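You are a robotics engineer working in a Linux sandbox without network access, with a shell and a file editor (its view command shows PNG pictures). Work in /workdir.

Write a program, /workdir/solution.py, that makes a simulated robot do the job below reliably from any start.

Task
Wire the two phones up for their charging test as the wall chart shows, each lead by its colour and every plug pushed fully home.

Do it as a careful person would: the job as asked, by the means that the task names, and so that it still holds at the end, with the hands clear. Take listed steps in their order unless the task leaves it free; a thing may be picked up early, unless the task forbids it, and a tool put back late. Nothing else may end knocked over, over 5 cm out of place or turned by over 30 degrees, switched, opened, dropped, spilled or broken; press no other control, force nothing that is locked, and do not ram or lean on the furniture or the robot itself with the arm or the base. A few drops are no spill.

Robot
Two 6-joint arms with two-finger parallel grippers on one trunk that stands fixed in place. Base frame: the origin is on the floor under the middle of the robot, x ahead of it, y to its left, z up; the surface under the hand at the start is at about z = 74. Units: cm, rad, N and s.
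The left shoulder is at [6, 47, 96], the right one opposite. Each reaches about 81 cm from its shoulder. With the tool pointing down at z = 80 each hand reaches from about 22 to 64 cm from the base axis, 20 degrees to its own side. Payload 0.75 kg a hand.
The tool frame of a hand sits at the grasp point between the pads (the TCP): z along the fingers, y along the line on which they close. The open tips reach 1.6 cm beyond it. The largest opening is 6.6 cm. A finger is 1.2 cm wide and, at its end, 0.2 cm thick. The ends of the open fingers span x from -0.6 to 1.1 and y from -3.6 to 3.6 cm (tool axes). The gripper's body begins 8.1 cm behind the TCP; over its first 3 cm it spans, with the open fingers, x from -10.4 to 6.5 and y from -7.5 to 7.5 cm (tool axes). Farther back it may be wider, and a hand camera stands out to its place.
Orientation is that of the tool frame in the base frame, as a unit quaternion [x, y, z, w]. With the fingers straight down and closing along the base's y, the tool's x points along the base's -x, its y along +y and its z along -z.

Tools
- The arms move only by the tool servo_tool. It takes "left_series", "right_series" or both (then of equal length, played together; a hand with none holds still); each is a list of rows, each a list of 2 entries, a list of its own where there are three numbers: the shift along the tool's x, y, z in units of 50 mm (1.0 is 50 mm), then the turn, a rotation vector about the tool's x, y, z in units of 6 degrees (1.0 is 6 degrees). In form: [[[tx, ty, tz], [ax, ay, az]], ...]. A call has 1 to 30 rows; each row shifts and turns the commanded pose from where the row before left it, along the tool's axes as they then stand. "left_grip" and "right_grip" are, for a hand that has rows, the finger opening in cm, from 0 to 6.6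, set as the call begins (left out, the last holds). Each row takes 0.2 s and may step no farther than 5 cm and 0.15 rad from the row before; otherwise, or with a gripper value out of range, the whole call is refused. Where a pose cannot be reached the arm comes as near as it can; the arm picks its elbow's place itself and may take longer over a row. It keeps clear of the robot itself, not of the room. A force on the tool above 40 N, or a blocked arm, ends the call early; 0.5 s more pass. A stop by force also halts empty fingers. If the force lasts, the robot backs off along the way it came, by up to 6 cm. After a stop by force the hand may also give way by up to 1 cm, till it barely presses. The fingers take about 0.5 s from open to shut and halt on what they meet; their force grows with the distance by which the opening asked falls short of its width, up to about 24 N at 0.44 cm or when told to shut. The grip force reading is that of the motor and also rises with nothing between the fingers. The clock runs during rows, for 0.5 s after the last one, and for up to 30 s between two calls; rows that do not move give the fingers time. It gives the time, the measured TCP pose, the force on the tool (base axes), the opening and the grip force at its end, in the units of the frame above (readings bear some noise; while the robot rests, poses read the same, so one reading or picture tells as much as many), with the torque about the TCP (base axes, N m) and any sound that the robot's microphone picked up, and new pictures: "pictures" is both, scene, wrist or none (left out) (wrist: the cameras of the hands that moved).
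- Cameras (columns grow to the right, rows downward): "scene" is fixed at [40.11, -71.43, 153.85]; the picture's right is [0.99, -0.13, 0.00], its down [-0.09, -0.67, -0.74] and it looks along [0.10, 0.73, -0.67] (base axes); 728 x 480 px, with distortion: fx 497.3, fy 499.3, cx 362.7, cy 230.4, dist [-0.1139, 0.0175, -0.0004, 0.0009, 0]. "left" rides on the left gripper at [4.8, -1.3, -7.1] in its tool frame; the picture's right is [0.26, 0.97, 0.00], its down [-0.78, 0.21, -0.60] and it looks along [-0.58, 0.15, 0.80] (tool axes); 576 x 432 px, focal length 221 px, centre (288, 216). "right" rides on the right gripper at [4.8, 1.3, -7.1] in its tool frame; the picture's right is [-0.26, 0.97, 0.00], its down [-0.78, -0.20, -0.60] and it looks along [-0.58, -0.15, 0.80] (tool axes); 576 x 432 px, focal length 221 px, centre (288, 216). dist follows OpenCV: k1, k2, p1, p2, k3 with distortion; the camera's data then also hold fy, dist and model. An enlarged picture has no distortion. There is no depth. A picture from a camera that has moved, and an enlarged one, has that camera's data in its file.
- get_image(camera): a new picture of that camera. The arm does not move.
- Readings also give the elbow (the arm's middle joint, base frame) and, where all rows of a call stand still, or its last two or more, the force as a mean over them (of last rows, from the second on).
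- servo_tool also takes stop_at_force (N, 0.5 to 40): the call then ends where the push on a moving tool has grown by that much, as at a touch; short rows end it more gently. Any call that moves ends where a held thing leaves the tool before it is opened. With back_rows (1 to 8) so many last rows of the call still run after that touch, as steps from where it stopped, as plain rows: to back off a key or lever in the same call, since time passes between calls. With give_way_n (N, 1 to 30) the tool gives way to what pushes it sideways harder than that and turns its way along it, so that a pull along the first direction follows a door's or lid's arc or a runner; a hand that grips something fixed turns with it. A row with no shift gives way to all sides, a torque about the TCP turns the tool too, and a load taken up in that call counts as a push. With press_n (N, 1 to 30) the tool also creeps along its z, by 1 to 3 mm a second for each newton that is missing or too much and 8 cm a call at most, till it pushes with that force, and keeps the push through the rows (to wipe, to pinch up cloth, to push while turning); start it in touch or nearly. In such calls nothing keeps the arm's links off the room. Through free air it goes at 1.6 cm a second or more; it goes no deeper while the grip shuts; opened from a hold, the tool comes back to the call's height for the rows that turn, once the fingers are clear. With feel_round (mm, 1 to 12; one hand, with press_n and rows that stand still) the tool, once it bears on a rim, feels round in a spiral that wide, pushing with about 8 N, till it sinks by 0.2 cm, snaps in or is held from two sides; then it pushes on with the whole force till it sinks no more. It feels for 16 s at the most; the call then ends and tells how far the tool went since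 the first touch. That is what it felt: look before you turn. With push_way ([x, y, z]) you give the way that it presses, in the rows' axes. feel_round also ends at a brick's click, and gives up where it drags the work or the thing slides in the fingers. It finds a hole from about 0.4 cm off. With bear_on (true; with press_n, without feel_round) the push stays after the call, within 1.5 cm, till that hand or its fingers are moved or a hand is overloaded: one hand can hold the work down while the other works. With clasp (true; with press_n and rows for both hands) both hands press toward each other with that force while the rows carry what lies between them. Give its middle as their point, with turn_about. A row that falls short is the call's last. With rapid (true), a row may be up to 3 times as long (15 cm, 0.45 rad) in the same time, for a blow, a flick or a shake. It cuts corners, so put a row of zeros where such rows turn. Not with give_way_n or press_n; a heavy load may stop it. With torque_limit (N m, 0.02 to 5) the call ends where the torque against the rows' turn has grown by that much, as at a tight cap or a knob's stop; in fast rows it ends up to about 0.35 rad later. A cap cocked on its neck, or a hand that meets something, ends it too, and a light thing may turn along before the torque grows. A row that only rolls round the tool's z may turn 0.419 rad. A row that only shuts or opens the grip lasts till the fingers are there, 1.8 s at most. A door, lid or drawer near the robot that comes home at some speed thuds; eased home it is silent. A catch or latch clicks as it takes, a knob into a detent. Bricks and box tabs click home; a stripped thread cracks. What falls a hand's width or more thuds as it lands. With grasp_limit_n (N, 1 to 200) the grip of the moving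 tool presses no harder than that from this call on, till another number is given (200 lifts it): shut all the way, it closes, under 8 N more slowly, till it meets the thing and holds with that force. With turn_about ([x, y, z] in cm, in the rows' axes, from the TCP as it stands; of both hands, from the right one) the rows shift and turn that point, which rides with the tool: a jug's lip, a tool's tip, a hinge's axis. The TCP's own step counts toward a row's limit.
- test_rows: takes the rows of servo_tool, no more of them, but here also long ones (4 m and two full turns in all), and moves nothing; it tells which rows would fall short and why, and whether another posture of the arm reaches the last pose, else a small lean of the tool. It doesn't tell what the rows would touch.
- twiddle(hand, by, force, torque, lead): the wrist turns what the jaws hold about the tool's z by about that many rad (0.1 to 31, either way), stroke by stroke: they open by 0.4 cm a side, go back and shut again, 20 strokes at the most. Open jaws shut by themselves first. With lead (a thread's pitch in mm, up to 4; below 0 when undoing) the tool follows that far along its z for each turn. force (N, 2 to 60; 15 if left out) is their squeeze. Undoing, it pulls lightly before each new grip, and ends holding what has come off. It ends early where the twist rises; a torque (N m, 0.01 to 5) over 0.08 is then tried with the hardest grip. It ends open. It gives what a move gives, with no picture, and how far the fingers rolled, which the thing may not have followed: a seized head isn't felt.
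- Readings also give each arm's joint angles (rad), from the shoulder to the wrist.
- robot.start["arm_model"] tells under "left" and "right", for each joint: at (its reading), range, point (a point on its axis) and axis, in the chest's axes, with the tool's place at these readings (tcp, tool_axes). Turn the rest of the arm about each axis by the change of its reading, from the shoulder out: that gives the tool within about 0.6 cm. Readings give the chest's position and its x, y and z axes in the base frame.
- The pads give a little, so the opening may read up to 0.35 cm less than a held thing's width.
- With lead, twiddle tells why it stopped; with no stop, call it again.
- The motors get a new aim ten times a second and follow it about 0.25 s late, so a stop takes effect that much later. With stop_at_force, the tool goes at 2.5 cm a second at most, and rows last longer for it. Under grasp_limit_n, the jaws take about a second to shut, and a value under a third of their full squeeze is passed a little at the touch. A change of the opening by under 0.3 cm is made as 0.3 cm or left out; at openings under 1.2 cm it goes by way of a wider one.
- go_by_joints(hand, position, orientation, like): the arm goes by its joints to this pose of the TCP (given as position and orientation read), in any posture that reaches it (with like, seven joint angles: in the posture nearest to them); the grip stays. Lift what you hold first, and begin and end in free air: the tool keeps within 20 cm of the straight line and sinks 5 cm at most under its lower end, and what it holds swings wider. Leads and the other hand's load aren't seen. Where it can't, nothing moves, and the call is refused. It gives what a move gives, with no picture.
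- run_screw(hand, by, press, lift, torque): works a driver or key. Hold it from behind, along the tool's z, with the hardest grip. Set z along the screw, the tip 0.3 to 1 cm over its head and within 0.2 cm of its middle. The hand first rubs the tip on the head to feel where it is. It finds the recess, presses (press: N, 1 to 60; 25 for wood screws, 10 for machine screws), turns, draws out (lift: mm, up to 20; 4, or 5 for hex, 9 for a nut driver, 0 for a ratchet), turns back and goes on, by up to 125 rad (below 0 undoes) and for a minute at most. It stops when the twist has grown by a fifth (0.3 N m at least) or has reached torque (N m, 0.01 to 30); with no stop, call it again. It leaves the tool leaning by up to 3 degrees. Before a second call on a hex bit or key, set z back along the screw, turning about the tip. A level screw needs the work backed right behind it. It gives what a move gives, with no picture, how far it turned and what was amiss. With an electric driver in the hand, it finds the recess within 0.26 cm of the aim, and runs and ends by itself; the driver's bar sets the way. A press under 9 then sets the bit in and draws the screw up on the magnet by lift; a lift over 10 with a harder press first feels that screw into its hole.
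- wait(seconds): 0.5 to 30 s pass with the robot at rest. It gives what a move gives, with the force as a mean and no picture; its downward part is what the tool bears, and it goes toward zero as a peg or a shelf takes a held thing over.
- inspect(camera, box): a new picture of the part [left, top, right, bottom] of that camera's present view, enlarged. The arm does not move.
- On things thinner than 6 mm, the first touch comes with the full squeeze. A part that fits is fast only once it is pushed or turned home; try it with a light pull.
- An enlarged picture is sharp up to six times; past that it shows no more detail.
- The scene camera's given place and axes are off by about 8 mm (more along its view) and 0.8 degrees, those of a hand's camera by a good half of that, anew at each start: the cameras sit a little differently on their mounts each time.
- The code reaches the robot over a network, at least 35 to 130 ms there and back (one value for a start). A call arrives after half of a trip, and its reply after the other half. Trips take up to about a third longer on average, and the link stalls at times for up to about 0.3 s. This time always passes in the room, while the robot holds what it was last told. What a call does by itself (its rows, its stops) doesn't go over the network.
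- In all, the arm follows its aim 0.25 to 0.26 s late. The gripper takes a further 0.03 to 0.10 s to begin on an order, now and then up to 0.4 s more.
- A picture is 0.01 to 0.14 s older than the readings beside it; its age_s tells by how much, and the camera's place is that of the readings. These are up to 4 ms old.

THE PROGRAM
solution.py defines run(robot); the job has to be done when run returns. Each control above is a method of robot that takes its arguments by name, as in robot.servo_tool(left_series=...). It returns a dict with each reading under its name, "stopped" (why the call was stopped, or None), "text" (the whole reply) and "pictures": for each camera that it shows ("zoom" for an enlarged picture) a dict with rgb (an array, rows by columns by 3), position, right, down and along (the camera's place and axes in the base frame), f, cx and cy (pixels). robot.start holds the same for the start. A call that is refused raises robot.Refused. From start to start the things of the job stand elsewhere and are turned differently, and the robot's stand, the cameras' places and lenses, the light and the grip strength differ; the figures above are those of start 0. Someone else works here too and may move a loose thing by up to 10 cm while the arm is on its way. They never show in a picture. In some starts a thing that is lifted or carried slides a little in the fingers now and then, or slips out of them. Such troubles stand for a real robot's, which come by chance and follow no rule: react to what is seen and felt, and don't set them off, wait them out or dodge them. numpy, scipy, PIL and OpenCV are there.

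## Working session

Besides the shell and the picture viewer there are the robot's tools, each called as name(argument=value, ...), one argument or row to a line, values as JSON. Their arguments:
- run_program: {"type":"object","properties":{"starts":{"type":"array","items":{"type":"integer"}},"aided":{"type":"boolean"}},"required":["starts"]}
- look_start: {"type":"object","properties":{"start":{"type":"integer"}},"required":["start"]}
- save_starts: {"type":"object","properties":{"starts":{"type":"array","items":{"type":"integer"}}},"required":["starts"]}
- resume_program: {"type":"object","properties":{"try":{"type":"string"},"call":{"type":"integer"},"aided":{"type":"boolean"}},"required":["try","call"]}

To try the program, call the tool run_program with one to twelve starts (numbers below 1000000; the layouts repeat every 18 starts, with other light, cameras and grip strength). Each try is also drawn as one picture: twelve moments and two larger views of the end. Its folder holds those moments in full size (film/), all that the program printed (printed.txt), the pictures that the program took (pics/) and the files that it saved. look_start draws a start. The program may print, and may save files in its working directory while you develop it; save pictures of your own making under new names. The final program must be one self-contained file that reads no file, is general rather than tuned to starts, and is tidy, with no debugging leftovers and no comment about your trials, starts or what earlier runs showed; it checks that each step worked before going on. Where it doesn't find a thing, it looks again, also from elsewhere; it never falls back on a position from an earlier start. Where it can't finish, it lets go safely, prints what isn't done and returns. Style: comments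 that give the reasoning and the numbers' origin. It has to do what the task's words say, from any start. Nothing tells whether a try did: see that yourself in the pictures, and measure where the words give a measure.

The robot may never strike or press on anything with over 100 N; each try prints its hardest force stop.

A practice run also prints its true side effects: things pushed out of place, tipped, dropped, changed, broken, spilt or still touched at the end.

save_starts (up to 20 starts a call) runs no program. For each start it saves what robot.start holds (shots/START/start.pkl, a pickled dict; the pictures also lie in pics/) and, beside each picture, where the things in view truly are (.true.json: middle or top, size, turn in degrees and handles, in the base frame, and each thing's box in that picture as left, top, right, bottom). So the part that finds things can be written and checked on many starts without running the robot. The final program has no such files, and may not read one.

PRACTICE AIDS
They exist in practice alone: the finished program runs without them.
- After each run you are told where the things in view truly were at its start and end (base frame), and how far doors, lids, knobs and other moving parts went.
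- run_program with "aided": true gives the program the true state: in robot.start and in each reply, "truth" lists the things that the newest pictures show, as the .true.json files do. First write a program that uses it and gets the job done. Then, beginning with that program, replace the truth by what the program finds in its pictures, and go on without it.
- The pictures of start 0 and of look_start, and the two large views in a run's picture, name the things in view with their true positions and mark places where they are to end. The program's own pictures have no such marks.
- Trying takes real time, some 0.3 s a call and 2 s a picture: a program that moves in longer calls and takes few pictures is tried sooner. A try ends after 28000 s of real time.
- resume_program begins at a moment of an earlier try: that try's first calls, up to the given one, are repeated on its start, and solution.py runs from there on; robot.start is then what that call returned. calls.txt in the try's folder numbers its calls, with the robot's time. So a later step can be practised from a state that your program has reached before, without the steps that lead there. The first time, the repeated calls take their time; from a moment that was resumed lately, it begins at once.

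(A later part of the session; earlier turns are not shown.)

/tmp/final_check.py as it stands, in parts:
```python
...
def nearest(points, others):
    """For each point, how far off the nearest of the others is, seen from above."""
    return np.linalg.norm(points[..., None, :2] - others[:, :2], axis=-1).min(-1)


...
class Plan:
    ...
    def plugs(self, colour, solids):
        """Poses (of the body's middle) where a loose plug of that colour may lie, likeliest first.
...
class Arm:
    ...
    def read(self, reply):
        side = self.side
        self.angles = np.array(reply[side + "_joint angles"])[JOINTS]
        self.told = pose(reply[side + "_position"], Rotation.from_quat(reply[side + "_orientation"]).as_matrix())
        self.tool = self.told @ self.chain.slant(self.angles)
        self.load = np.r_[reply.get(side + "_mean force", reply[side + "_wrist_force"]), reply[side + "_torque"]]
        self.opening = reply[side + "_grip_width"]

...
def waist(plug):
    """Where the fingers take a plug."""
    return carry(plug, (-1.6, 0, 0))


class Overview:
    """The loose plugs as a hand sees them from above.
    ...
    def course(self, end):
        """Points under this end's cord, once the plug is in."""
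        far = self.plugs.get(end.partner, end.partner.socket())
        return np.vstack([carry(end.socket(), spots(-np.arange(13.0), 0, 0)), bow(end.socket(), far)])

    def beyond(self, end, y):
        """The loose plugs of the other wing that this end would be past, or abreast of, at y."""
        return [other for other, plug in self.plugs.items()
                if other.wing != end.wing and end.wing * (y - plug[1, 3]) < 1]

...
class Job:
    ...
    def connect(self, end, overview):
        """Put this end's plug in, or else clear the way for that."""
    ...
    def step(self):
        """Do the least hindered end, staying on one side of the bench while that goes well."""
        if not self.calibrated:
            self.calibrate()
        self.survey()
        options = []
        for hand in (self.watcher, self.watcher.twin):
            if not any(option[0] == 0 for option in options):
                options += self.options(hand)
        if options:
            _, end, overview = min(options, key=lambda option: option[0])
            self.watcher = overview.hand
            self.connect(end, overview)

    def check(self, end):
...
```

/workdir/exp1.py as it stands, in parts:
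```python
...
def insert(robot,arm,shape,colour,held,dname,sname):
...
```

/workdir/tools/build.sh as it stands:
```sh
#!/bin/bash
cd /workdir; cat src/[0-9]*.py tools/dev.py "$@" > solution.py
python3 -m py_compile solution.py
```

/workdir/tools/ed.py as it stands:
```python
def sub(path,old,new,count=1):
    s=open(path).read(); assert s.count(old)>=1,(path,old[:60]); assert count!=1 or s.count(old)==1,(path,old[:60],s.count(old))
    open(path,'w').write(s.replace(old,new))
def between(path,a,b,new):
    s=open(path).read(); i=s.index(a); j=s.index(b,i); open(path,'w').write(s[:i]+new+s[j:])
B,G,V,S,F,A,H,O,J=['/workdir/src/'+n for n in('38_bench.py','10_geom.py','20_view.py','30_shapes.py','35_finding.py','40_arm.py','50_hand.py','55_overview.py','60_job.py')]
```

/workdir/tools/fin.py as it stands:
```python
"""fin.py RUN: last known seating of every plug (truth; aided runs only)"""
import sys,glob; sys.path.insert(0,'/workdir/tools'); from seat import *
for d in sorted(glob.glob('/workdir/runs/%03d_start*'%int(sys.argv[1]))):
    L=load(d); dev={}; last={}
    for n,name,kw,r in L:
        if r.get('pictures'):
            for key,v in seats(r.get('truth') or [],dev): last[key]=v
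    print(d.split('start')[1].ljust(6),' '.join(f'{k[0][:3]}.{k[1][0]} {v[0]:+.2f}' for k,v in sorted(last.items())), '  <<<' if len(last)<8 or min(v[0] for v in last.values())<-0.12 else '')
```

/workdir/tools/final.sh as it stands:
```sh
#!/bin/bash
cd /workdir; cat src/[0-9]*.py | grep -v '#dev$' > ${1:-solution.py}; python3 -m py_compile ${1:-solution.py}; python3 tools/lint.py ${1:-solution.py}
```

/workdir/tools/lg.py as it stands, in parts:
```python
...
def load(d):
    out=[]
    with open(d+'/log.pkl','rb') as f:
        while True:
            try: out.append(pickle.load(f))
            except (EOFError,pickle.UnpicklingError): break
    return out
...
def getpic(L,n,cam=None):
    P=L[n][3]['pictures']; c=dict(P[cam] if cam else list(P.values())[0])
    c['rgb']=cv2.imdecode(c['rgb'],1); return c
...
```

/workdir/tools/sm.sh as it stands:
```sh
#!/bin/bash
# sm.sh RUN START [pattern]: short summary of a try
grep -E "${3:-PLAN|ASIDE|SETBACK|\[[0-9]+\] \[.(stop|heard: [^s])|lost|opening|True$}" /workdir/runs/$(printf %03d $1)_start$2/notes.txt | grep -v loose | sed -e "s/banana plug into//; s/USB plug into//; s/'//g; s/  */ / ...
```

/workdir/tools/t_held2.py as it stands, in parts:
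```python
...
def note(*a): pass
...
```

run_program(
  starts=[2700,2701,2703,2705,2706,2708,2710,2711,2712,2713,2715,2717],
  aided=true,
)

```text
start 2700: the program ran to its end; ended at 909 s after 578 calls; force stops 0; side effects: none; picture: runs/044_start2700/film.png
truly, at the start (base frame, cm): red lead middle [30.4, 6.1, 74.3]; red banana plug middle [41.2, 12.4, 74.5], turned -79.0 degrees; red banana plug middle [42.8, 4.6, 74.5], turned -79.0 degrees; black lead middle [30.4, 30.5, 74.3]; black banana plug middle [42.8, 31.3, 74.5], turned -105.0 degrees; black banana plug middle [40.7, 23.6, 74.5], turned -105.0 degrees; blue lead middle [27.3, -7.1, 74.2]; blue wide usb plug middle [38.7, -3.1, 74.5], turned -90.0 degrees; blue small usb plug middle [38.8, -11.1, 74.4], turned -90.0 degrees; white lead middle [34.9, -19.7, 74.2]; white wide usb plug middle [46.7, -22.2, 74.5], turned -121.0 degrees; white small usb plug middle [42.6, -29.0, 74.4], turned -121.0 degrees; charge meter middle [58.0, 5.5, 78.8], turned -90.0 degrees; bench supply middle [60.4, 25.4, 81.5], turned -92.0 degrees; phone holder middle [61.3, -17.6, 76.3], turned -89.0 degrees
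truly, at the end (base frame, cm): red lead middle [38.4, 15.9, 76.1]; red banana plug middle [49.7, 22.8, 78.0], turned -92.0 degrees; red banana plug middle [50.0, 8.5, 78.0], turned -90.0 degrees; black lead middle [38.7, 21.1, 76.0]; black banana plug middle [49.9, 28.8, 78.0], turned -92.0 degrees; black banana plug middle [50.0, 13.0, 78.0], turned -90.0 degrees; blue lead middle [40.9, -13.2, 76.0]; blue wide usb plug middle [49.7, -2.0, 78.0], turned -90.0 degrees; blue small usb plug middle [52.4, -23.2, 78.0], turned -92.0 degrees; white lead middle [40.1, -5.1, 76.1]; white wide usb plug middle [49.7, 2.7, 78.0], turned -89.0 degrees; white small usb plug middle [52.3, -12.3, 78.1], turned -89.0 degrees; bench supply middle [60.4, 25.4, 81.5], turned -92.0 degrees

start 2701: the program ran to its end; ended at 1064 s after 661 calls; force stops 0; side effects: none; picture: runs/044_start2701/film.png
truly, at the start (base frame, cm): red lead middle [31.0, 0.8, 74.3]; red banana plug middle [41.2, 8.0, 74.5], turned -73.0 degrees; red banana plug middle [43.5, 0.4, 74.5], turned -73.0 degrees; black lead middle [25.8, 20.2, 74.3]; black banana plug middle [35.0, 28.6, 74.5], turned -66.0 degrees; black banana plug middle [38.2, 21.2, 74.5], turned -66.0 degrees; blue lead middle [25.7, -2.7, 74.3]; blue wide usb plug middle [37.0, 1.7, 74.5], turned -88.0 degrees; blue small usb plug middle [37.2, -6.3, 74.4], turned -88.0 degrees; white lead middle [32.2, -18.4, 74.2]; white wide usb plug middle [42.9, -12.8, 74.5], turned -82.0 degrees; white small usb plug middle [44.1, -20.7, 74.4], turned -82.0 degrees; bench supply middle [62.1, 24.9, 81.5], turned -83.0 degrees; charge meter middle [59.7, 4.8, 78.8], turned -94.0 degrees; phone holder middle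 [62.2, -19.0, 76.3], turned -85.0 degrees
truly, at the end (base frame, cm): red lead middle [40.4, 14.4, 76.1]; red banana plug middle [51.9, 20.7, 78.0], turned -83.0 degrees; red banana plug middle [51.9, 8.3, 78.0], turned -94.0 degrees; black lead middle [40.2, 19.1, 76.2]; black banana plug middle [51.2, 26.6, 78.0], turned -83.0 degrees; black banana plug middle [52.1, 12.8, 78.0], turned -94.0 degrees; blue lead middle [42.6, -14.3, 75.9]; blue wide usb plug middle [50.9, -2.2, 78.0], turned -93.0 degrees; blue small usb plug middle [53.9, -25.3, 78.0], turned -87.0 degrees; white lead middle [41.5, -5.8, 76.0]; white wide usb plug middle [51.2, 2.5, 78.0], turned -92.0 degrees; white small usb plug middle [52.8, -14.4, 78.0], turned -83.0 degrees; bench supply middle [62.1, 24.9, 81.5], turned -83.0 degrees

start 2703: the program ran to its end; ended at 1061 s after 636 calls; force stops 0; side effects: none; picture: runs/044_start2703/film.png
truly, at the start (base frame, cm): red lead middle [32.9, 20.5, 74.3]; red banana plug middle [45.3, 21.3, 74.5], turned -105.0 degrees; red banana plug middle [43.2, 13.6, 74.5], turned -105.0 degrees; black lead middle [26.1, 30.7, 74.3]; black banana plug middle [38.0, 34.4, 74.5], turned -91.0 degrees; black banana plug middle [37.8, 26.4, 74.5], turned -91.0 degrees; blue lead middle [31.0, -5.9, 74.2]; blue wide usb plug middle [42.4, -1.9, 74.5], turned -90.0 degrees; blue small usb plug middle [42.4, -9.9, 74.4], turned -90.0 degrees; white lead middle [28.3, -17.2, 74.2]; white wide usb plug middle [40.1, -14.4, 74.5], turned -96.0 degrees; white small usb plug middle [39.2, -22.4, 74.4], turned -96.0 degrees; phone holder middle [58.5, -14.9, 76.3], turned -86.0 degrees; charge meter middle [60.5, 9.2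, 78.8], turned -88.0 degrees
truly, at the end (base frame, cm): red lead middle [40.6, 18.0, 76.0]; red banana plug middle [51.6, 26.3, 78.0], turned -82.0 degrees; red banana plug middle [52.3, 11.9, 78.0], turned -88.0 degrees; black lead middle [40.3, 23.6, 76.1]; black banana plug middle [50.9, 32.2, 78.0], turned -83.0 degrees; black banana plug middle [52.2, 16.4, 78.0], turned -88.0 degrees; blue lead middle [41.2, -9.5, 76.0]; blue wide usb plug middle [52.4, 1.4, 78.0], turned -87.0 degrees; blue small usb plug middle [50.0, -20.9, 78.0], turned -88.0 degrees; white lead middle [40.2, -0.6, 76.0]; white wide usb plug middle [52.2, 6.0, 78.0], turned -86.0 degrees; white small usb plug middle [49.3, -10.0, 78.0], turned -86.0 degrees; bench supply middle [61.7, 30.6, 81.5], turned -83.0 degrees

start 2705: the program ran to its end; ended at 847 s after 535 calls; force stops 0; side effects: none; picture: runs/044_start2705/film.png
truly, at the start (base frame, cm): red lead middle [28.8, 14.0, 74.3]; red banana plug middle [39.1, 21.0, 74.5], turned -75.0 degrees; red banana plug middle [41.2, 13.3, 74.5], turned -75.0 degrees; black lead middle [33.6, 30.5, 74.3]; black banana plug middle [44.6, 36.4, 74.5], turned -80.0 degrees; black banana plug middle [46.0, 28.6, 74.5], turned -80.0 degrees; blue lead middle [32.0, -8.5, 74.2]; blue wide usb plug middle [41.5, -1.0, 74.5], turned -71.0 degrees; blue small usb plug middle [44.1, -8.4, 74.4], turned -73.0 degrees; white lead middle [30.0, -14.2, 74.4]; white wide usb plug middle [41.9, -13.3, 74.5], turned -102.0 degrees; white small usb plug middle [40.4, -20.3, 74.4], turned -102.0 degrees; bench supply middle [66.0, 31.8, 81.5], turned -72.0 degrees; phone holder middle [58.1, -13.3, 76.3], turned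 -91.0 degrees; charge meter middle [58.0, 10.5, 78.8], turned -90.0 degrees
truly, at the end (base frame, cm): red lead middle [42.5, 20.5, 76.0]; red banana plug middle [56.9, 25.7, 78.0], turned -72.0 degrees; red banana plug middle [50.0, 13.5, 78.0], turned -90.0 degrees; black lead middle [41.4, 25.0, 76.1]; black banana plug middle [55.0, 31.4, 78.0], turned -71.0 degrees; black banana plug middle [50.0, 18.0, 78.0], turned -90.0 degrees; blue lead middle [39.3, -7.7, 76.0]; blue wide usb plug middle [49.7, 3.0, 78.0], turned -90.0 degrees; blue small usb plug middle [49.2, -18.7, 78.0], turned -91.0 degrees; white lead middle [38.6, 0.6, 76.0]; white wide usb plug middle [49.7, 7.7, 78.0], turned -88.0 degrees; white small usb plug middle [49.3, -7.7, 78.0], turned -89.0 degrees; bench supply middle [66.0, 31.8, 81.5], turned -72.0 degrees

start 2706: the program ran to its end; ended at 1015 s after 665 calls; force stops 0; side effects: none; picture: runs/044_start2706/film.png
truly, at the start (base frame, cm): red lead middle [31.5, -3.6, 74.3]; red banana plug middle [41.5, 5.6, 74.5], turned -62.0 degrees; red banana plug middle [42.5, -2.0, 74.6], turned -56.0 degrees; black lead middle [36.0, 22.8, 74.3]; black banana plug middle [46.5, 29.5, 74.5], turned -76.0 degrees; black banana plug middle [48.4, 21.7, 74.5], turned -76.0 degrees; blue lead middle [31.6, -8.0, 74.3]; blue wide usb plug middle [44.6, -8.5, 74.5], turned -105.0 degrees; blue small usb plug middle [40.2, -14.7, 74.4], turned -105.0 degrees; white lead middle [28.6, -32.8, 74.2]; white wide usb plug middle [37.7, -24.8, 74.5], turned -68.0 degrees; white small usb plug middle [40.7, -32.3, 74.4], turned -68.0 degrees; charge meter middle [58.0, 0.5, 78.8], turned -90.0 degrees; bench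 supply middle [67.1, 19.1, 81.5], turned -93.0 degrees; phone holder middle [57.7, -25.0, 76.3], turned -90.0 degrees
truly, at the end (base frame, cm): red lead middle [42.2, 12.2, 76.0]; red banana plug middle [56.4, 16.7, 78.0], turned -93.0 degrees; red banana plug middle [50.0, 3.5, 78.0], turned -90.0 degrees; black lead middle [42.5, 17.3, 76.0]; black banana plug middle [56.7, 22.7, 78.0], turned -93.0 degrees; black banana plug middle [50.0, 8.0, 78.0], turned -90.0 degrees; blue lead middle [39.3, -18.5, 76.0]; blue wide usb plug middle [49.7, -7.0, 78.0], turned -90.0 degrees; blue small usb plug middle [48.7, -30.4, 78.0], turned -92.0 degrees; white lead middle [38.6, -10.2, 76.1]; white wide usb plug middle [49.7, -2.3, 78.0], turned -90.0 degrees; white small usb plug middle [48.8, -19.5, 78.1], turned -90.0 degrees; phone holder middle [57.7, -25.0, 76.3], turned -90.0 degrees

start 2708: the program ran to its end; ended at 772 s after 497 calls; force stops 0; side effects: none; picture: runs/044_start2708/film.png
truly, at the start (base frame, cm): red lead middle [36.1, 14.1, 74.3]; red banana plug middle [48.4, 16.0, 74.5], turned -100.0 degrees; red banana plug middle [47.0, 8.1, 74.5], turned -100.0 degrees; black lead middle [34.7, 27.6, 74.3]; black banana plug middle [45.8, 33.4, 74.5], turned -81.0 degrees; black banana plug middle [47.0, 25.5, 74.5], turned -81.0 degrees; blue lead middle [33.9, -2.8, 74.2]; blue wide usb plug middle [46.0, -3.7, 74.5], turned -114.0 degrees; blue small usb plug middle [42.7, -11.0, 74.4], turned -114.0 degrees; white lead middle [34.5, -16.9, 74.2]; white wide usb plug middle [46.3, -19.3, 74.5], turned -121.0 degrees; white small usb plug middle [42.2, -26.2, 74.4], turned -121.0 degrees; charge meter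 middle [62.0, 5.0, 78.8], turned -85.0 degrees; bench supply middle [66.7, 25.0, 81.5], turned -82.0 degrees; phone holder middle [61.8, -19.3, 76.3], turned -95.0 degrees
truly, at the end (base frame, cm): red lead middle [43.8, 13.9, 76.0]; red banana plug middle [56.7, 20.5, 78.0], turned -82.0 degrees; red banana plug middle [53.7, 7.3, 78.0], turned -85.0 degrees; black lead middle [43.3, 18.9, 76.0]; black banana plug middle [55.8, 26.5, 78.0], turned -82.0 degrees; black banana plug middle [53.3, 11.8, 78.0], turned -85.0 degrees; blue lead middle [43.1, -13.2, 75.9]; blue wide usb plug middle [54.4, -3.2, 78.0], turned -84.0 degrees; blue small usb plug middle [52.4, -24.0, 77.9], turned -95.0 degrees; white lead middle [42.8, -5.1, 76.0]; white wide usb plug middle [54.0, 1.5, 78.0], turned -85.0 degrees; white small usb plug middle [53.3, -13.1, 78.0], turned -94.0 degrees

start 2710: the program ran to its end; ended at 926 s after 572 calls; force stops 0; side effects: none; picture: runs/044_start2710/film.png
truly, at the start (base frame, cm): red lead middle [33.1, -4.9, 74.4]; red banana plug middle [45.0, -1.0, 74.5], turned -88.0 degrees; red banana plug middle [44.9, -9.0, 74.5], turned -91.0 degrees; black lead middle [31.9, 3.2, 74.4]; black banana plug middle [39.6, 13.0, 74.5], turned -55.0 degrees; black banana plug middle [43.9, 6.2, 74.5], turned -59.0 degrees; blue lead middle [39.6, -24.8, 74.2]; blue wide usb plug middle [49.6, -18.1, 74.5], turned -76.0 degrees; blue small usb plug middle [51.6, -25.8, 74.4], turned -76.0 degrees; white lead middle [37.1, -40.4, 74.2]; white wide usb plug middle [46.1, -32.3, 74.5], turned -67.0 degrees; white small usb plug middle [49.2, -39.6, 74.4], turned -67.0 degrees; charge meter middle [60.6,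 -10.0, 78.8], turned -90.0 degrees; bench supply middle [65.6, 9.9, 81.5], turned -81.0 degrees
truly, at the end (base frame, cm): red lead middle [42.7, -0.1, 76.3]; red banana plug middle [55.6, 5.4, 78.0], turned -81.0 degrees; red banana plug middle [52.6, -7.0, 78.0], turned -90.0 degrees; black lead middle [42.4, 3.4, 76.0]; black banana plug middle [54.7, 11.3, 78.0], turned -81.0 degrees; black banana plug middle [52.6, -2.5, 78.0], turned -90.0 degrees; blue lead middle [43.5, -28.0, 76.0]; blue wide usb plug middle [52.3, -17.6, 78.0], turned -90.0 degrees; blue small usb plug middle [55.3, -38.1, 78.0], turned -101.0 degrees; white lead middle [43.9, -20.9, 76.2]; white wide usb plug middle [52.3, -12.9, 78.0], turned -89.0 degrees; white small usb plug middle [57.0, -27.3, 78.0], turned -98.0 degrees

start 2711: the program ran to its end; ended at 918 s after 588 calls; force stops 0; side effects: none; picture: runs/044_start2711/film.png
truly, at the start (base frame, cm): red lead middle [32.4, 0.4, 74.3]; red banana plug middle [43.8, 5.5, 74.5], turned -85.0 degrees; red banana plug middle [44.5, -2.5, 74.5], turned -85.0 degrees; black lead middle [31.1, 18.5, 74.3]; black banana plug middle [42.4, 23.7, 74.5], turned -84.0 degrees; black banana plug middle [43.2, 15.7, 74.5], turned -84.0 degrees; blue lead middle [30.5, -18.1, 74.2]; blue wide usb plug middle [37.2, -8.1, 74.5], turned -53.0 degrees; blue small usb plug middle [42.0, -14.5, 74.4], turned -53.0 degrees; white lead middle [31.0, -29.6, 74.2]; white wide usb plug middle [42.4, -25.6, 74.5], turned -90.0 degrees; white small usb plug middle [42.4, -33.6, 74.4], turned -90.0 degrees; bench supply middle [60.6, 22.0, 81.5], turned -70.0 degrees; charge meter middle [57.5, -0.8, 78.8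], turned -87.0 degrees
truly, at the end (base frame, cm): red lead middle [39.3, 7.6, 76.1]; red banana plug middle [51.7, 15.5, 78.0], turned -70.0 degrees; red banana plug middle [49.3, 1.7, 78.0], turned -87.0 degrees; black lead middle [38.1, 12.3, 76.1]; black banana plug middle [49.6, 21.1, 78.0], turned -70.0 degrees; black banana plug middle [49.1, 6.2, 78.0], turned -87.0 degrees; blue lead middle [40.9, -20.2, 76.0]; blue wide usb plug middle [49.7, -8.8, 78.0], turned -86.0 degrees; blue small usb plug middle [52.5, -30.0, 78.0], turned -91.0 degrees; white lead middle [40.1, -12.2, 76.1]; white wide usb plug middle [49.4, -4.1, 78.0], turned -86.0 degrees; white small usb plug middle [52.4, -19.1, 78.0], turned -89.0 degrees; bench supply middle [60.6, 22.0, 81.5], turned -70.0 degrees

start 2712: the program ran to its end; ended at 867 s after 530 calls; force stops 0; side effects: none; picture: runs/044_start2712/film.png
truly, at the start (base frame, cm): red lead middle [33.3, 0.8, 74.3]; red banana plug middle [45.8, 1.4, 74.5], turned -106.0 degrees; red banana plug middle [43.6, -6.3, 74.5], turned -106.0 degrees; black lead middle [30.2, 15.2, 74.3]; black banana plug middle [42.6, 13.4, 74.5], turned -117.0 degrees; black banana plug middle [38.9, 6.3, 74.5], turned -117.0 degrees; blue lead middle [34.3, -22.0, 74.2]; blue wide usb plug middle [43.5, -14.2, 74.5], turned -69.0 degrees; blue small usb plug middle [46.4, -21.6, 74.4], turned -69.0 degrees; white lead middle [32.0, -38.4, 74.2]; white wide usb plug middle [42.7, -32.9, 74.5], turned -82.0 degrees; white small usb plug middle [43.9, -40.8, 74.4], turned -82.0 degrees; charge meter middle [57.7, -8.6, 78.8], turned -88.0 degrees; bench supply middle [61.3, 13.0, 81.5], turned -79.0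 degrees
truly, at the end (base frame, cm): red lead middle [39.1, 0.8, 76.0]; red banana plug middle [51.5, 8.0, 78.0], turned -78.0 degrees; red banana plug middle [49.6, -5.9, 78.0], turned -88.0 degrees; black lead middle [38.6, 5.8, 76.0]; black banana plug middle [50.3, 13.9, 78.0], turned -79.0 degrees; black banana plug middle [49.4, -1.4, 78.0], turned -88.0 degrees; blue lead middle [42.5, -29.1, 75.9]; blue wide usb plug middle [49.6, -16.4, 78.0], turned -88.0 degrees; blue small usb plug middle [54.8, -39.3, 78.0], turned -87.0 degrees; white lead middle [41.1, -21.0, 76.0]; white wide usb plug middle [49.5, -11.7, 78.0], turned -88.0 degrees; white small usb plug middle [53.8, -28.4, 77.9], turned -85.0 degrees

start 2713: the program ran to its end; ended at 869 s after 549 calls; force stops 0; side effects: none; picture: runs/044_start2713/film.png
truly, at the start (base frame, cm): red lead middle [31.0, -2.3, 74.3]; red banana plug middle [42.2, 3.4, 74.5], turned -82.0 degrees; red banana plug middle [43.2, -4.4, 74.5], turned -80.0 degrees; black lead middle [31.0, 24.7, 74.3]; black banana plug middle [42.8, 28.7, 74.5], turned -90.0 degrees; black banana plug middle [42.8, 20.7, 74.5], turned -90.0 degrees; blue lead middle [27.5, -11.9, 74.3]; blue wide usb plug middle [38.3, -3.9, 74.5], turned -61.0 degrees; blue small usb plug middle [38.0, -12.0, 74.4], turned -68.0 degrees; white lead middle [30.4, -25.0, 74.2]; white wide usb plug middle [42.4, -25.8, 74.5], turned -113.0 degrees; white small usb plug middle [39.3, -33.2, 74.4], turned -113.0 degrees; charge meter middle [58.0, 0.5, 78.8], turned -90.0 degrees; bench supply middle [65.9, 19.6, 81.5], turned -86.0 degrees; phone holder middle [56.7, -23.3, 76.3], turned -91.0 degrees
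truly, at the end (base frame, cm): red lead middle [41.6, 11.1, 76.0]; red banana plug middle [55.6, 15.8, 78.0], turned -86.0 degrees; red banana plug middle [50.0, 3.5, 78.0], turned -90.0 degrees; black lead middle [41.4, 16.1, 76.0]; black banana plug middle [55.1, 21.8, 78.0], turned -86.0 degrees; black banana plug middle [50.0, 8.0, 78.0], turned -90.0 degrees; blue lead middle [38.5, -17.3, 76.1]; blue wide usb plug middle [49.7, -7.0, 78.0], turned -90.0 degrees; blue small usb plug middle [47.7, -28.6, 78.0], turned -91.0 degrees; white lead middle [38.0, -9.0, 76.0]; white wide usb plug middle [49.7, -2.3, 78.0], turned -90.0 degrees; white small usb plug middle [47.8, -17.6, 78.0], turned -91.0 degrees; phone holder middle [56.7, -23.3, 76.3], turned -91.0 degrees

start 2715: the program ran to its end; ended at 962 s after 624 calls; force stops 0; side effects: none; picture: runs/044_start2715/film.png
truly, at the start (base frame, cm): red lead middle [33.8, -12.0, 74.3]; red banana plug middle [42.3, -2.9, 74.5], turned -62.0 degrees; red banana plug middle [46.1, -9.9, 74.5], turned -62.0 degrees; black lead middle [33.0, 3.5, 74.3]; black banana plug middle [41.7, 12.4, 74.5], turned -63.0 degrees; black banana plug middle [45.4, 5.3, 74.5], turned -63.0 degrees; blue lead middle [28.7, -24.7, 74.2]; blue wide usb plug middle [38.7, -18.0, 74.5], turned -76.0 degrees; blue small usb plug middle [40.7, -25.8, 74.4], turned -76.0 degrees; white lead middle [26.2, -43.9, 74.2]; white wide usb plug middle [33.4, -34.2, 74.5], turned -56.0 degrees; white small usb plug middle [37.9, -40.8, 74.4], turned -56.0 degrees; charge meter middle [58.0, -9.5, 78.8], turned -90.0 degrees; bench supply middle [68.0, 9.1, 81.5], turned -92.0 degrees; phone holder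 middle [57.4, -32.8, 76.3], turned -92.0 degrees
truly, at the end (base frame, cm): red lead middle [42.6, 2.2, 76.2]; red banana plug middle [57.2, 6.5, 78.0], turned -92.0 degrees; red banana plug middle [50.0, -6.5, 78.0], turned -90.0 degrees; black lead middle [43.0, 7.7, 75.9]; black banana plug middle [57.5, 12.5, 78.0], turned -92.0 degrees; black banana plug middle [50.0, -2.0, 78.0], turned -90.0 degrees; blue lead middle [38.7, -26.9, 76.0]; blue wide usb plug middle [49.7, -17.0, 78.0], turned -89.0 degrees; blue small usb plug middle [48.3, -37.9, 78.0], turned -95.0 degrees; white lead middle [38.4, -18.5, 76.1]; white wide usb plug middle [49.7, -12.3, 78.0], turned -90.0 degrees; white small usb plug middle [48.7, -27.0, 78.0], turned -92.0 degrees; phone holder middle [57.4, -32.8, 76.3], turned -92.0 degrees

start 2717: the program ran to its end; ended at 855 s after 546 calls; force stops 0; side effects: none; picture: runs/044_start2717/film.png
truly, at the start (base frame, cm): red lead middle [34.5, 1.5, 74.3]; red banana plug middle [46.4, 5.3, 74.5], turned -91.0 degrees; red banana plug middle [46.3, -2.7, 74.5], turned -91.0 degrees; black lead middle [34.2, 27.6, 74.3]; black banana plug middle [46.7, 26.7, 74.5], turned -113.0 degrees; black banana plug middle [43.6, 19.3, 74.5], turned -113.0 degrees; blue lead middle [34.1, -8.4, 74.4]; blue wide usb plug middle [46.0, -6.1, 74.5], turned -101.0 degrees; blue small usb plug middle [44.4, -13.9, 74.4], turned -101.0 degrees; white lead middle [25.6, -13.5, 74.2]; white wide usb plug middle [37.6, -12.0, 74.5], turned -102.0 degrees; white small usb plug middle [36.0, -19.8, 74.4], turned -102.0 degrees; charge meter middle [58.0, 0.5, 78.8], turned -90.0 degrees; bench supply middle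 [61.8, 18.7, 81.5], turned -89.0 degrees; phone holder middle [55.9, -22.9, 76.3], turned -89.0 degrees
truly, at the end (base frame, cm): red lead middle [39.1, 9.9, 76.0]; red banana plug middle [51.2, 15.4, 78.0], turned -89.0 degrees; red banana plug middle [50.0, 3.5, 78.0], turned -90.0 degrees; black lead middle [39.1, 15.0, 76.1]; black banana plug middle [51.1, 21.4, 78.0], turned -89.0 degrees; black banana plug middle [50.0, 8.0, 78.0], turned -90.0 degrees; blue lead middle [39.1, -15.5, 75.8]; blue wide usb plug middle [49.6, -7.0, 78.0], turned -89.0 degrees; blue small usb plug middle [47.1, -28.5, 78.0], turned -90.0 degrees; white lead middle [38.0, -10.4, 75.8]; white wide usb plug middle [49.7, -2.3, 78.0], turned -90.0 degrees; white small usb plug middle [46.9, -17.5, 78.0], turned -88.0 degrees; phone holder middle [56.0, -22.9, 76.3], turned -89.0 degrees
```

```bash
cd /workdir
python3 tools/fin.py 44; for s in 2700 2701 2703 2705 2706 2708 2710 2711 2712 2713 2715 2717; do echo "== $s"; bash tools/sm.sh 44 $s 'INJECT|SETBACK|MISS|stop|pop|lost|opening|RESYNC|DRAW|out of reach' | grep -v slipped | cut -c1-110; done
```

```text
2700   bla.m +0.05 bla.s -0.01 blu.h -0.10 blu.m +0.05 red.m +0.05 red.s -0.00 whi.h -0.01 whi.m +0.05 
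2701   bla.m -0.09 bla.s -0.01 blu.h -0.02 blu.m +0.06 red.m +0.02 red.s -0.04 whi.h -0.16 whi.m +0.03   <<<
2703   bla.m +0.01 bla.s +0.08 blu.h +0.00 blu.m -0.02 red.m -0.05 red.s +0.05 whi.h +0.06 whi.m -0.06 
2705   bla.m +0.05 bla.s +0.01 blu.h -0.00 blu.m +0.05 red.m +0.05 red.s +0.06 whi.h -0.10 whi.m +0.05 
2706   bla.m +0.05 bla.s -0.07 blu.h -0.10 blu.m +0.05 red.m +0.05 red.s -0.06 whi.h -0.00 whi.m +0.05 
2708   bla.m -0.02 bla.s +0.01 blu.h -0.05 blu.m +0.06 red.m -0.02 red.s +0.07 whi.h -0.11 whi.m +0.08 
2710   bla.m -0.05 bla.s +0.05 blu.h -0.05 blu.m -0.05 red.m -0.05 red.s +0.02 whi.h -0.07 whi.m -0.05 
2711   bla.m -0.07 bla.s -0.04 blu.h -0.09 blu.m +0.04 red.m -0.11 red.s +0.01 whi.h -0.00 whi.m -0.01 
2712   bla.m +0.01 bla.s -0.03 blu.h -0.01 blu.m -0.02 red.m +0.05 red.s +0.03 whi.h -0.05 whi.m +0.05 
2713   bla.m +0.05 bla.s -0.02 blu.h -0.01 blu.m +0.05 red.m +0.05 red.s +0.06 whi.h -0.10 whi.m +0.05 
2715   bla.m +0.05 bla.s -0.01 blu.h -0.02 blu.m +0.05 red.m +0.05 red.s -0.10 whi.h +0.00 whi.m +0.05 
2717   bla.m +0.05 bla.s -0.05 blu.h -0.10 blu.m -0.05 red.m +0.05 red.s -0.06 whi.h -0.10 whi.m +0.05 
== 2700
271 L INJECT drop 6 4 7
== 2701
389 L INJECT drop 8 3 8
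557 R MISS the plug does not go in
== 2703
155 L MISS the tip slid past the hole
170 L MISS the plug does not go in
290 L INJECT drop 5 2 5
385 L SETBACK black meter MINUS the plug has slid too far in the fingers
== 2705
410 R INJECT drop 9 6 9
== 2706
369 R INJECT drop 8 9 14
== 2708
415 R INJECT drop 9 6 11
== 2710
319 L INJECT drop 6 4 9
== 2711
392 L DRAW black meter MINUS [46.92 16.22 74.55] [ 0. 0. 22.9] [-9.2 0. 1.21] [ 0. 146. 0.] [np.float32(0.0), 
 [399] [heard: pop]
414 L INJECT drop 9 2 4
== 2712
214 L DRAW red supply PLUS [46.99 1.67 74.55] [0. 0. 0.2] [-5.2 0. 1.21] [ 0. 146. 0.] [0.5, 0.5, 0.5]
282 R INJECT drop 5 3 5
== 2713
307 R MISS the tip slid past the hole
400 R INJECT drop 8 10 11
419 L SETBACK white small holder white phone something is in the fingers way
467 R DRAW white small holder white phone [ 48.63 -26.81 74.41] [ 0. 0. -30.9] [-4.8 0. 1.36] [ 0. 146. 0.] [0
== 2715
256 L INJECT drop 5 6 10
== 2717
361 R INJECT drop 8 4 7
```

```bash
cd /workdir && grep SEATED runs/044_start2701/notes.txt | grep 'white small' | cut -c1-170; awk '{n=$1; gsub(/[\[\]]/,"",n)} n+0>=545 && n+0<=600' runs/044_start2701/notes.txt | grep -E 'push|MISS|SWEEP' | sed 's/  */ /g' | cut -c1-120; bash tools/sm.sh 44 2711 'OPTIONS|PLAN|ASIDE|DRAW|pop|SEATED|SETBACK'; echo; bash tools/sm.sh 43 1811 'OPTIONS|PLAN|ASIDE|DRAW|pop|SETBACK'
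```

```text
633 R SEATED white small USB plug into holder white phone [-0.04 -0.02  0.02] [-0.8 -0.2  1.8] 1.0 57 (0.87, 53)
551 R SWEEP 0 [ 0.4 -0.92] [ 0.27 -0.03 0.14] [-10.14 -1.78 5.71]
553 R push 7 [ 0.28 -0.02 0.15] [-4.73 0.33 1.03] slid 0.02
555 R push 10 [0.33 0.01 0.16] [-6.31 1.51 -0.42] slid 0.01
557 R push 11.5 [0.35 0.01 0.15] [-10.11 0.72 -0.29] slid 0.02
557 R MISS the plug does not go in
569 R SWEEP 0.1 [ 0.44 -0.9 ] [0.19 0.09 0.13] [-8.07 -1.62 3.66]
571 R push 7 [0.3 0.04 0.11] [-5.34 0.82 2.12] slid 0.01
573 R push 10 [0.38 0.03 0.08] [-7.88 1.56 0.87] slid 0.02
575 R push 11.5 [ 0.43 -0.01 0.06] [-12.8 -0.81 2.2 ] slid 0.0
577 R push 13 [ 0.48 -0.02 0.1 ] [-9.85 1.02 -0.11] slid -0.01
578 R push 14 [ 0.48 -0.02 0.1 ] [-8.35 0.45 -2.19] True
53 R OPTIONS [(blue, meter, 0)]
56 R PLAN blue wide meter OUT B 0.78 right 70 0 0.89
106 R OPTIONS [(white, meter, 1)]
114 L OPTIONS [(red, meter, 6), (red, supply, 0), (black, supply, 0), (black, meter, 1)]
114 L PLAN red supply PLUS 0.95 left 52 0 0.95
155 L OPTIONS [(red, meter, 0), (black, supply, 0), (black, meter, 0)]
155 L PLAN red meter PLUS 0.88 left 52 -15 0.9
203 L OPTIONS [(black, supply, 0), (black, meter, 0)]
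203 L PLAN black supply MINUS 0.95 left 52 0 0.95
242 L OPTIONS [(black, meter, 2)]
248 R OPTIONS [(white, meter, 0)]
248 R PLAN white wide meter OUT A 0.75 right 46 0 0.78
294 R OPTIONS [(blue, holder, 1)]
302 L OPTIONS [(black, meter, 2)]
302 R ASIDE white small holder white phone [ 44.12 -33.36 74.41] [ 0. 0. -60.7] [ 40. -34. 74.41] [0. 0. 1.9] 64 False
320 R OPTIONS [(blue, holder, 0)]
320 R PLAN blue small holder blue phone 0.82 right 46 0 0.82
354 R OPTIONS [(white, holder, 0)]
354 R PLAN white small holder white phone 0.98 right 58 0 0.97
392 L OPTIONS [(black, meter, 2)]
392 L DRAW black meter MINUS [46.92 16.22 74.55] [ 0. 0. 22.9] [-9.2 0. 1.21] [ 0. 146. 0.] [np.float32(0.0), np.float32(0.4218750
 [399] [heard: pop]
405 L OPTIONS [(black, meter, 2)]
405 L ASIDE black meter MINUS [42.96 14.01 74.55] [ 0. 0. 10.6] [39. 16. 74.55] [0. 0. 4.8] 82 True
418 L SETBACK black meter MINUS slipped
428 L OPTIONS [(black, meter, 0)]
428 L PLAN black meter MINUS 0.84 left 40 -15 0.91
479 L SEATED red meter PLUS [-0.02 0.01 -0.01] [ 1.1 -0.3 -0.1] 1.0 56 (0.98, 138)
483 L SEATED black meter MINUS [ 0.07 0.04 -0.01] [ 1.8 -0.2 0.7] 0.91 48 (0.97, 109)
487 L SEATED red supply PLUS [-0.62 -0.02 0. ] [0.4 0.1 0.2] 0.07 4 (1.0, 97)
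491 L SEATED red supply PLUS [-0.14 0.01 0. ] [-5.1 -0.1 0.1] 0.08 5 (0.99, 97)
495 L SEATED black supply MINUS [ 0.06 -0. -0.01] [ 0.9 -0.1 0.1] 0.89 51 (0.98, 108)
500 R SEATED blue small holder blue phone [-0.09 0.03 0.03] [ 0.7 0.5 -2. ] 0.98 56 (0.98, 58)
504 R SEATED white small holder white phone [-0.07 0. 0.03] [ 0.7 1.4 -0. ] 0.98 58 (0.93, 63)
508 R SEATED blue wide meter OUT B [ 0.01 -0. 0.06] [ 0.5 -4.6 0.6] 1.0 94 (1.0, 74)
512 R SEATED white wide meter OUT A [-0.08 0.02 0.1 ] [ 0.4 -3.3 0.5] 1.0 90 (1.0, 114)
517 L OPTIONS [(red, supply, 0)]
517 L PLAN red supply PLUS 0.95 left 52 0 0.95
556 L SEATED red meter PLUS [-0.02 0.01 -0.01] [ 1.2 -0.3 -0. ] 0.95 55 (0.98, 142)
560 L SEATED black meter MINUS [ 0.04 0.04 -0.01] [ 3.1 -0.2 0.6] 0.85 46 (0.98, 108)
564 L SEATED red supply PLUS [ 0.05 0.01 -0.01] [ 1.1 -0.2 -0.1] 0.9 52 (0.99, 96)
568 L SEATED black supply MINUS [ 0.07 0. -0.02] [ 0.5 -0.2 0.2] 0.86 50 (0.99, 93)
573 R SEATED blue small holder blue phone [-0.11 0.03 0.03] [ 0.6 0.9 -2.1] 0.96 55 (0.97, 62)
577 R SEATED white small holder white phone [-0.08 0. 0.03] [ 0.5 1.6 -0.1] 0.98 58 (0.92, 61)
581 R SEATED blue wide meter OUT B [ 0.01 -0. 0.06] [ 0.5 -4.6 0.6] 1.0 94 (1.0, 72)
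585 R SEATED white wide meter OUT A [-0.09 0.02 0.1 ] [ 0.4 -3.2 0.5] 0.99 89 (1.0, 114)

35 L SETBACK None the device is not where it was
89 R OPTIONS [(blue, meter, 0)]
98 L OPTIONS [(red, meter, 6), (red, supply, 0), (black, supply, 0), (black, meter, 1)]
101 R PLAN blue wide meter OUT B 0.76 right 70 0 0.89
155 R OPTIONS [(white, meter, 1)]
163 L OPTIONS [(red, meter, 6), (red, supply, 0), (black, supply, 0), (black, meter, 1)]
163 L PLAN red supply PLUS 0.95 left 52 0 0.95
205 L OPTIONS [(red, meter, 0), (black, supply, 0), (black, meter, 0)]
213 R OPTIONS [(white, meter, 1)]
213 L PLAN red meter PLUS 0.88 left 46 -15 0.9
265 L OPTIONS [(black, supply, 0), (black, meter, 0)]
272 R OPTIONS [(white, meter, 0)]
272 L PLAN black supply MINUS 0.95 left 52 0 0.95
313 L OPTIONS [(black, meter, 2)]
319 R OPTIONS [(white, meter, 0)]
319 R PLAN white wide meter OUT A 0.75 right 46 0 0.77
364 R OPTIONS [(blue, holder, 1)]
372 L OPTIONS [(black, meter, 2)]
372 R ASIDE white small holder white phone [ 44.07 -33.51 74.41] [ 0. 0. -60.8] [ 40. -34. 74.41] [0. 0. 1.8] 64 False
390 R OPTIONS [(blue, holder, 0)]
398 L OPTIONS [(black, meter, 2)]
398 R PLAN blue small holder blue phone 0.81 right 46 0 0.81
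435 R OPTIONS [(white, holder, 0)]
442 L OPTIONS [(black, meter, 2)]
442 R PLAN white small holder white phone 0.98 right 58 0 0.97
489 L OPTIONS [(black, meter, 2)]
489 L DRAW black meter MINUS [47.09 16.09 74.55] [ 0. 0. 24.1] [-7.2 0. 1.21] [ 0. 146. 0.] [np.float32(0.0), 0.5, np.float32(0.49
501 L OPTIONS [(black, meter, 2)]
501 L ASIDE black meter MINUS [45.05 12.45 74.55] [ 0. 0. -0.4] [40. 16. 74.55] [0. 0. 4.8] 82 True
523 L OPTIONS [(black, meter, 0)]
523 L PLAN black meter MINUS 0.84 left 40 -15 0.91
```

```bash
cd /workdir && python3 - <<'EOF'
import sys; sys.path.insert(0,'tools')
from lg import load,getpic
import cv2,numpy as np
L=load('runs/044_start2711')
ns=[n for n,name,kw,r in L if name=='get_image' and kw['camera']=='left' and 40<n<410]
print(ns)
pick=[ns[0]]+ns[-5:]
ims=[]
for n in pick:
    im=getpic(L,n)['rgb'][::-1,::-1,::-1].copy(); im=cv2.resize(im[130:],None,fx=.75,fy=.75); cv2.putText(im,str(n),(5,20),0,.7,(0,255,255),2); ims.append(im)
cv2.imwrite('view/a.png',np.vstack([np.hstack(ims[:3]),np.hstack(ims[3:])]))
EOF
```

```text
[109, 151, 200, 240, 297, 391, 404]
```

View /workdir/view/a.png

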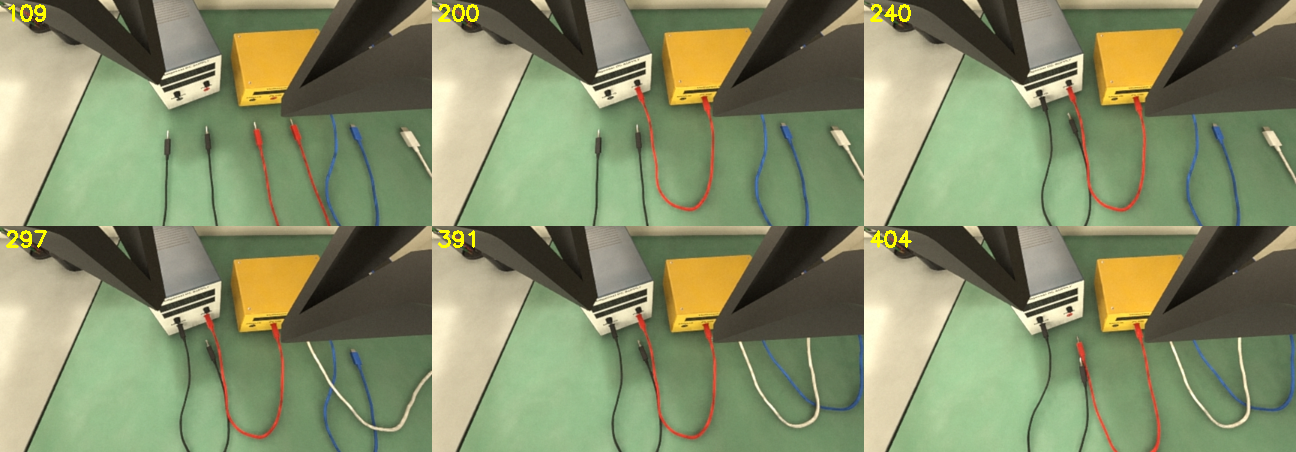

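```bash
cd /workdir && python3 - <<'EOF'
exec(open('/workdir/tools/ed.py').read())
sub(O,'''    def beyond(self, end, y):''','''    def leeway(self, end):
        """How far this end's plug lies from the cords of other leads that are in. Over 6 cm it is all the same."""
        return min([6.0] + [nearest(waist(self.plugs[end]), self.course(other))
                            for other in self.ends if other.home and other.colour != end.colour])

    def beyond(self, end, y):''')
sub(J,'''            _, end, overview = min(options, key=lambda option: option[0])
            self.watcher = overview.hand
            self.connect(end, overview)
''','''            least, end, overview = min(options, key=lambda option: option[0])
            # A plug creeps when its partner is moved, so of the two the one nearer to another cord goes first.
            pair = [other for hindrance, other, _ in options if hindrance == least and other.colour == end.colour]
            if len(pair) > 1: note(overview.hand, "PAIR", [(e.colour, e.device.name, round(float(overview.leeway(e)), 1)) for e in pair])  #dev
            self.watcher = overview.hand
            self.connect(min(pair, key=overview.leeway), overview)
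''')
EOF
for d in runs/043_* runs/039_*; do n=${d#*start}; echo -n "$((n%18)): "; grep -E 'OPTIONS' $d/notes.txt | grep -E "\('black', 'supply', 0\), \('black', 'meter', 0\)|\('red', 'meter', 0\), \('red', 'supply', 0\)" | wc -l; done | sort -n | tr '\n' ';'; bash tools/final.sh /tmp/final_check.py; bash tools/build.sh
```

```text
0: 0;0: 0;1: 0;2: 0;2: 0;3: 2;4: 2;4: 2;5: 1;6: 0;7: 2;8: 1;9: 2;9: 2;10: 0;11: 2;12: 0;13: 0;14: 0;14: 1;15: 0;16: 0;16: 1;17: 0;undefined set()
unused [] []
attrs never read set()
self-attrs undefined set()
long []
```

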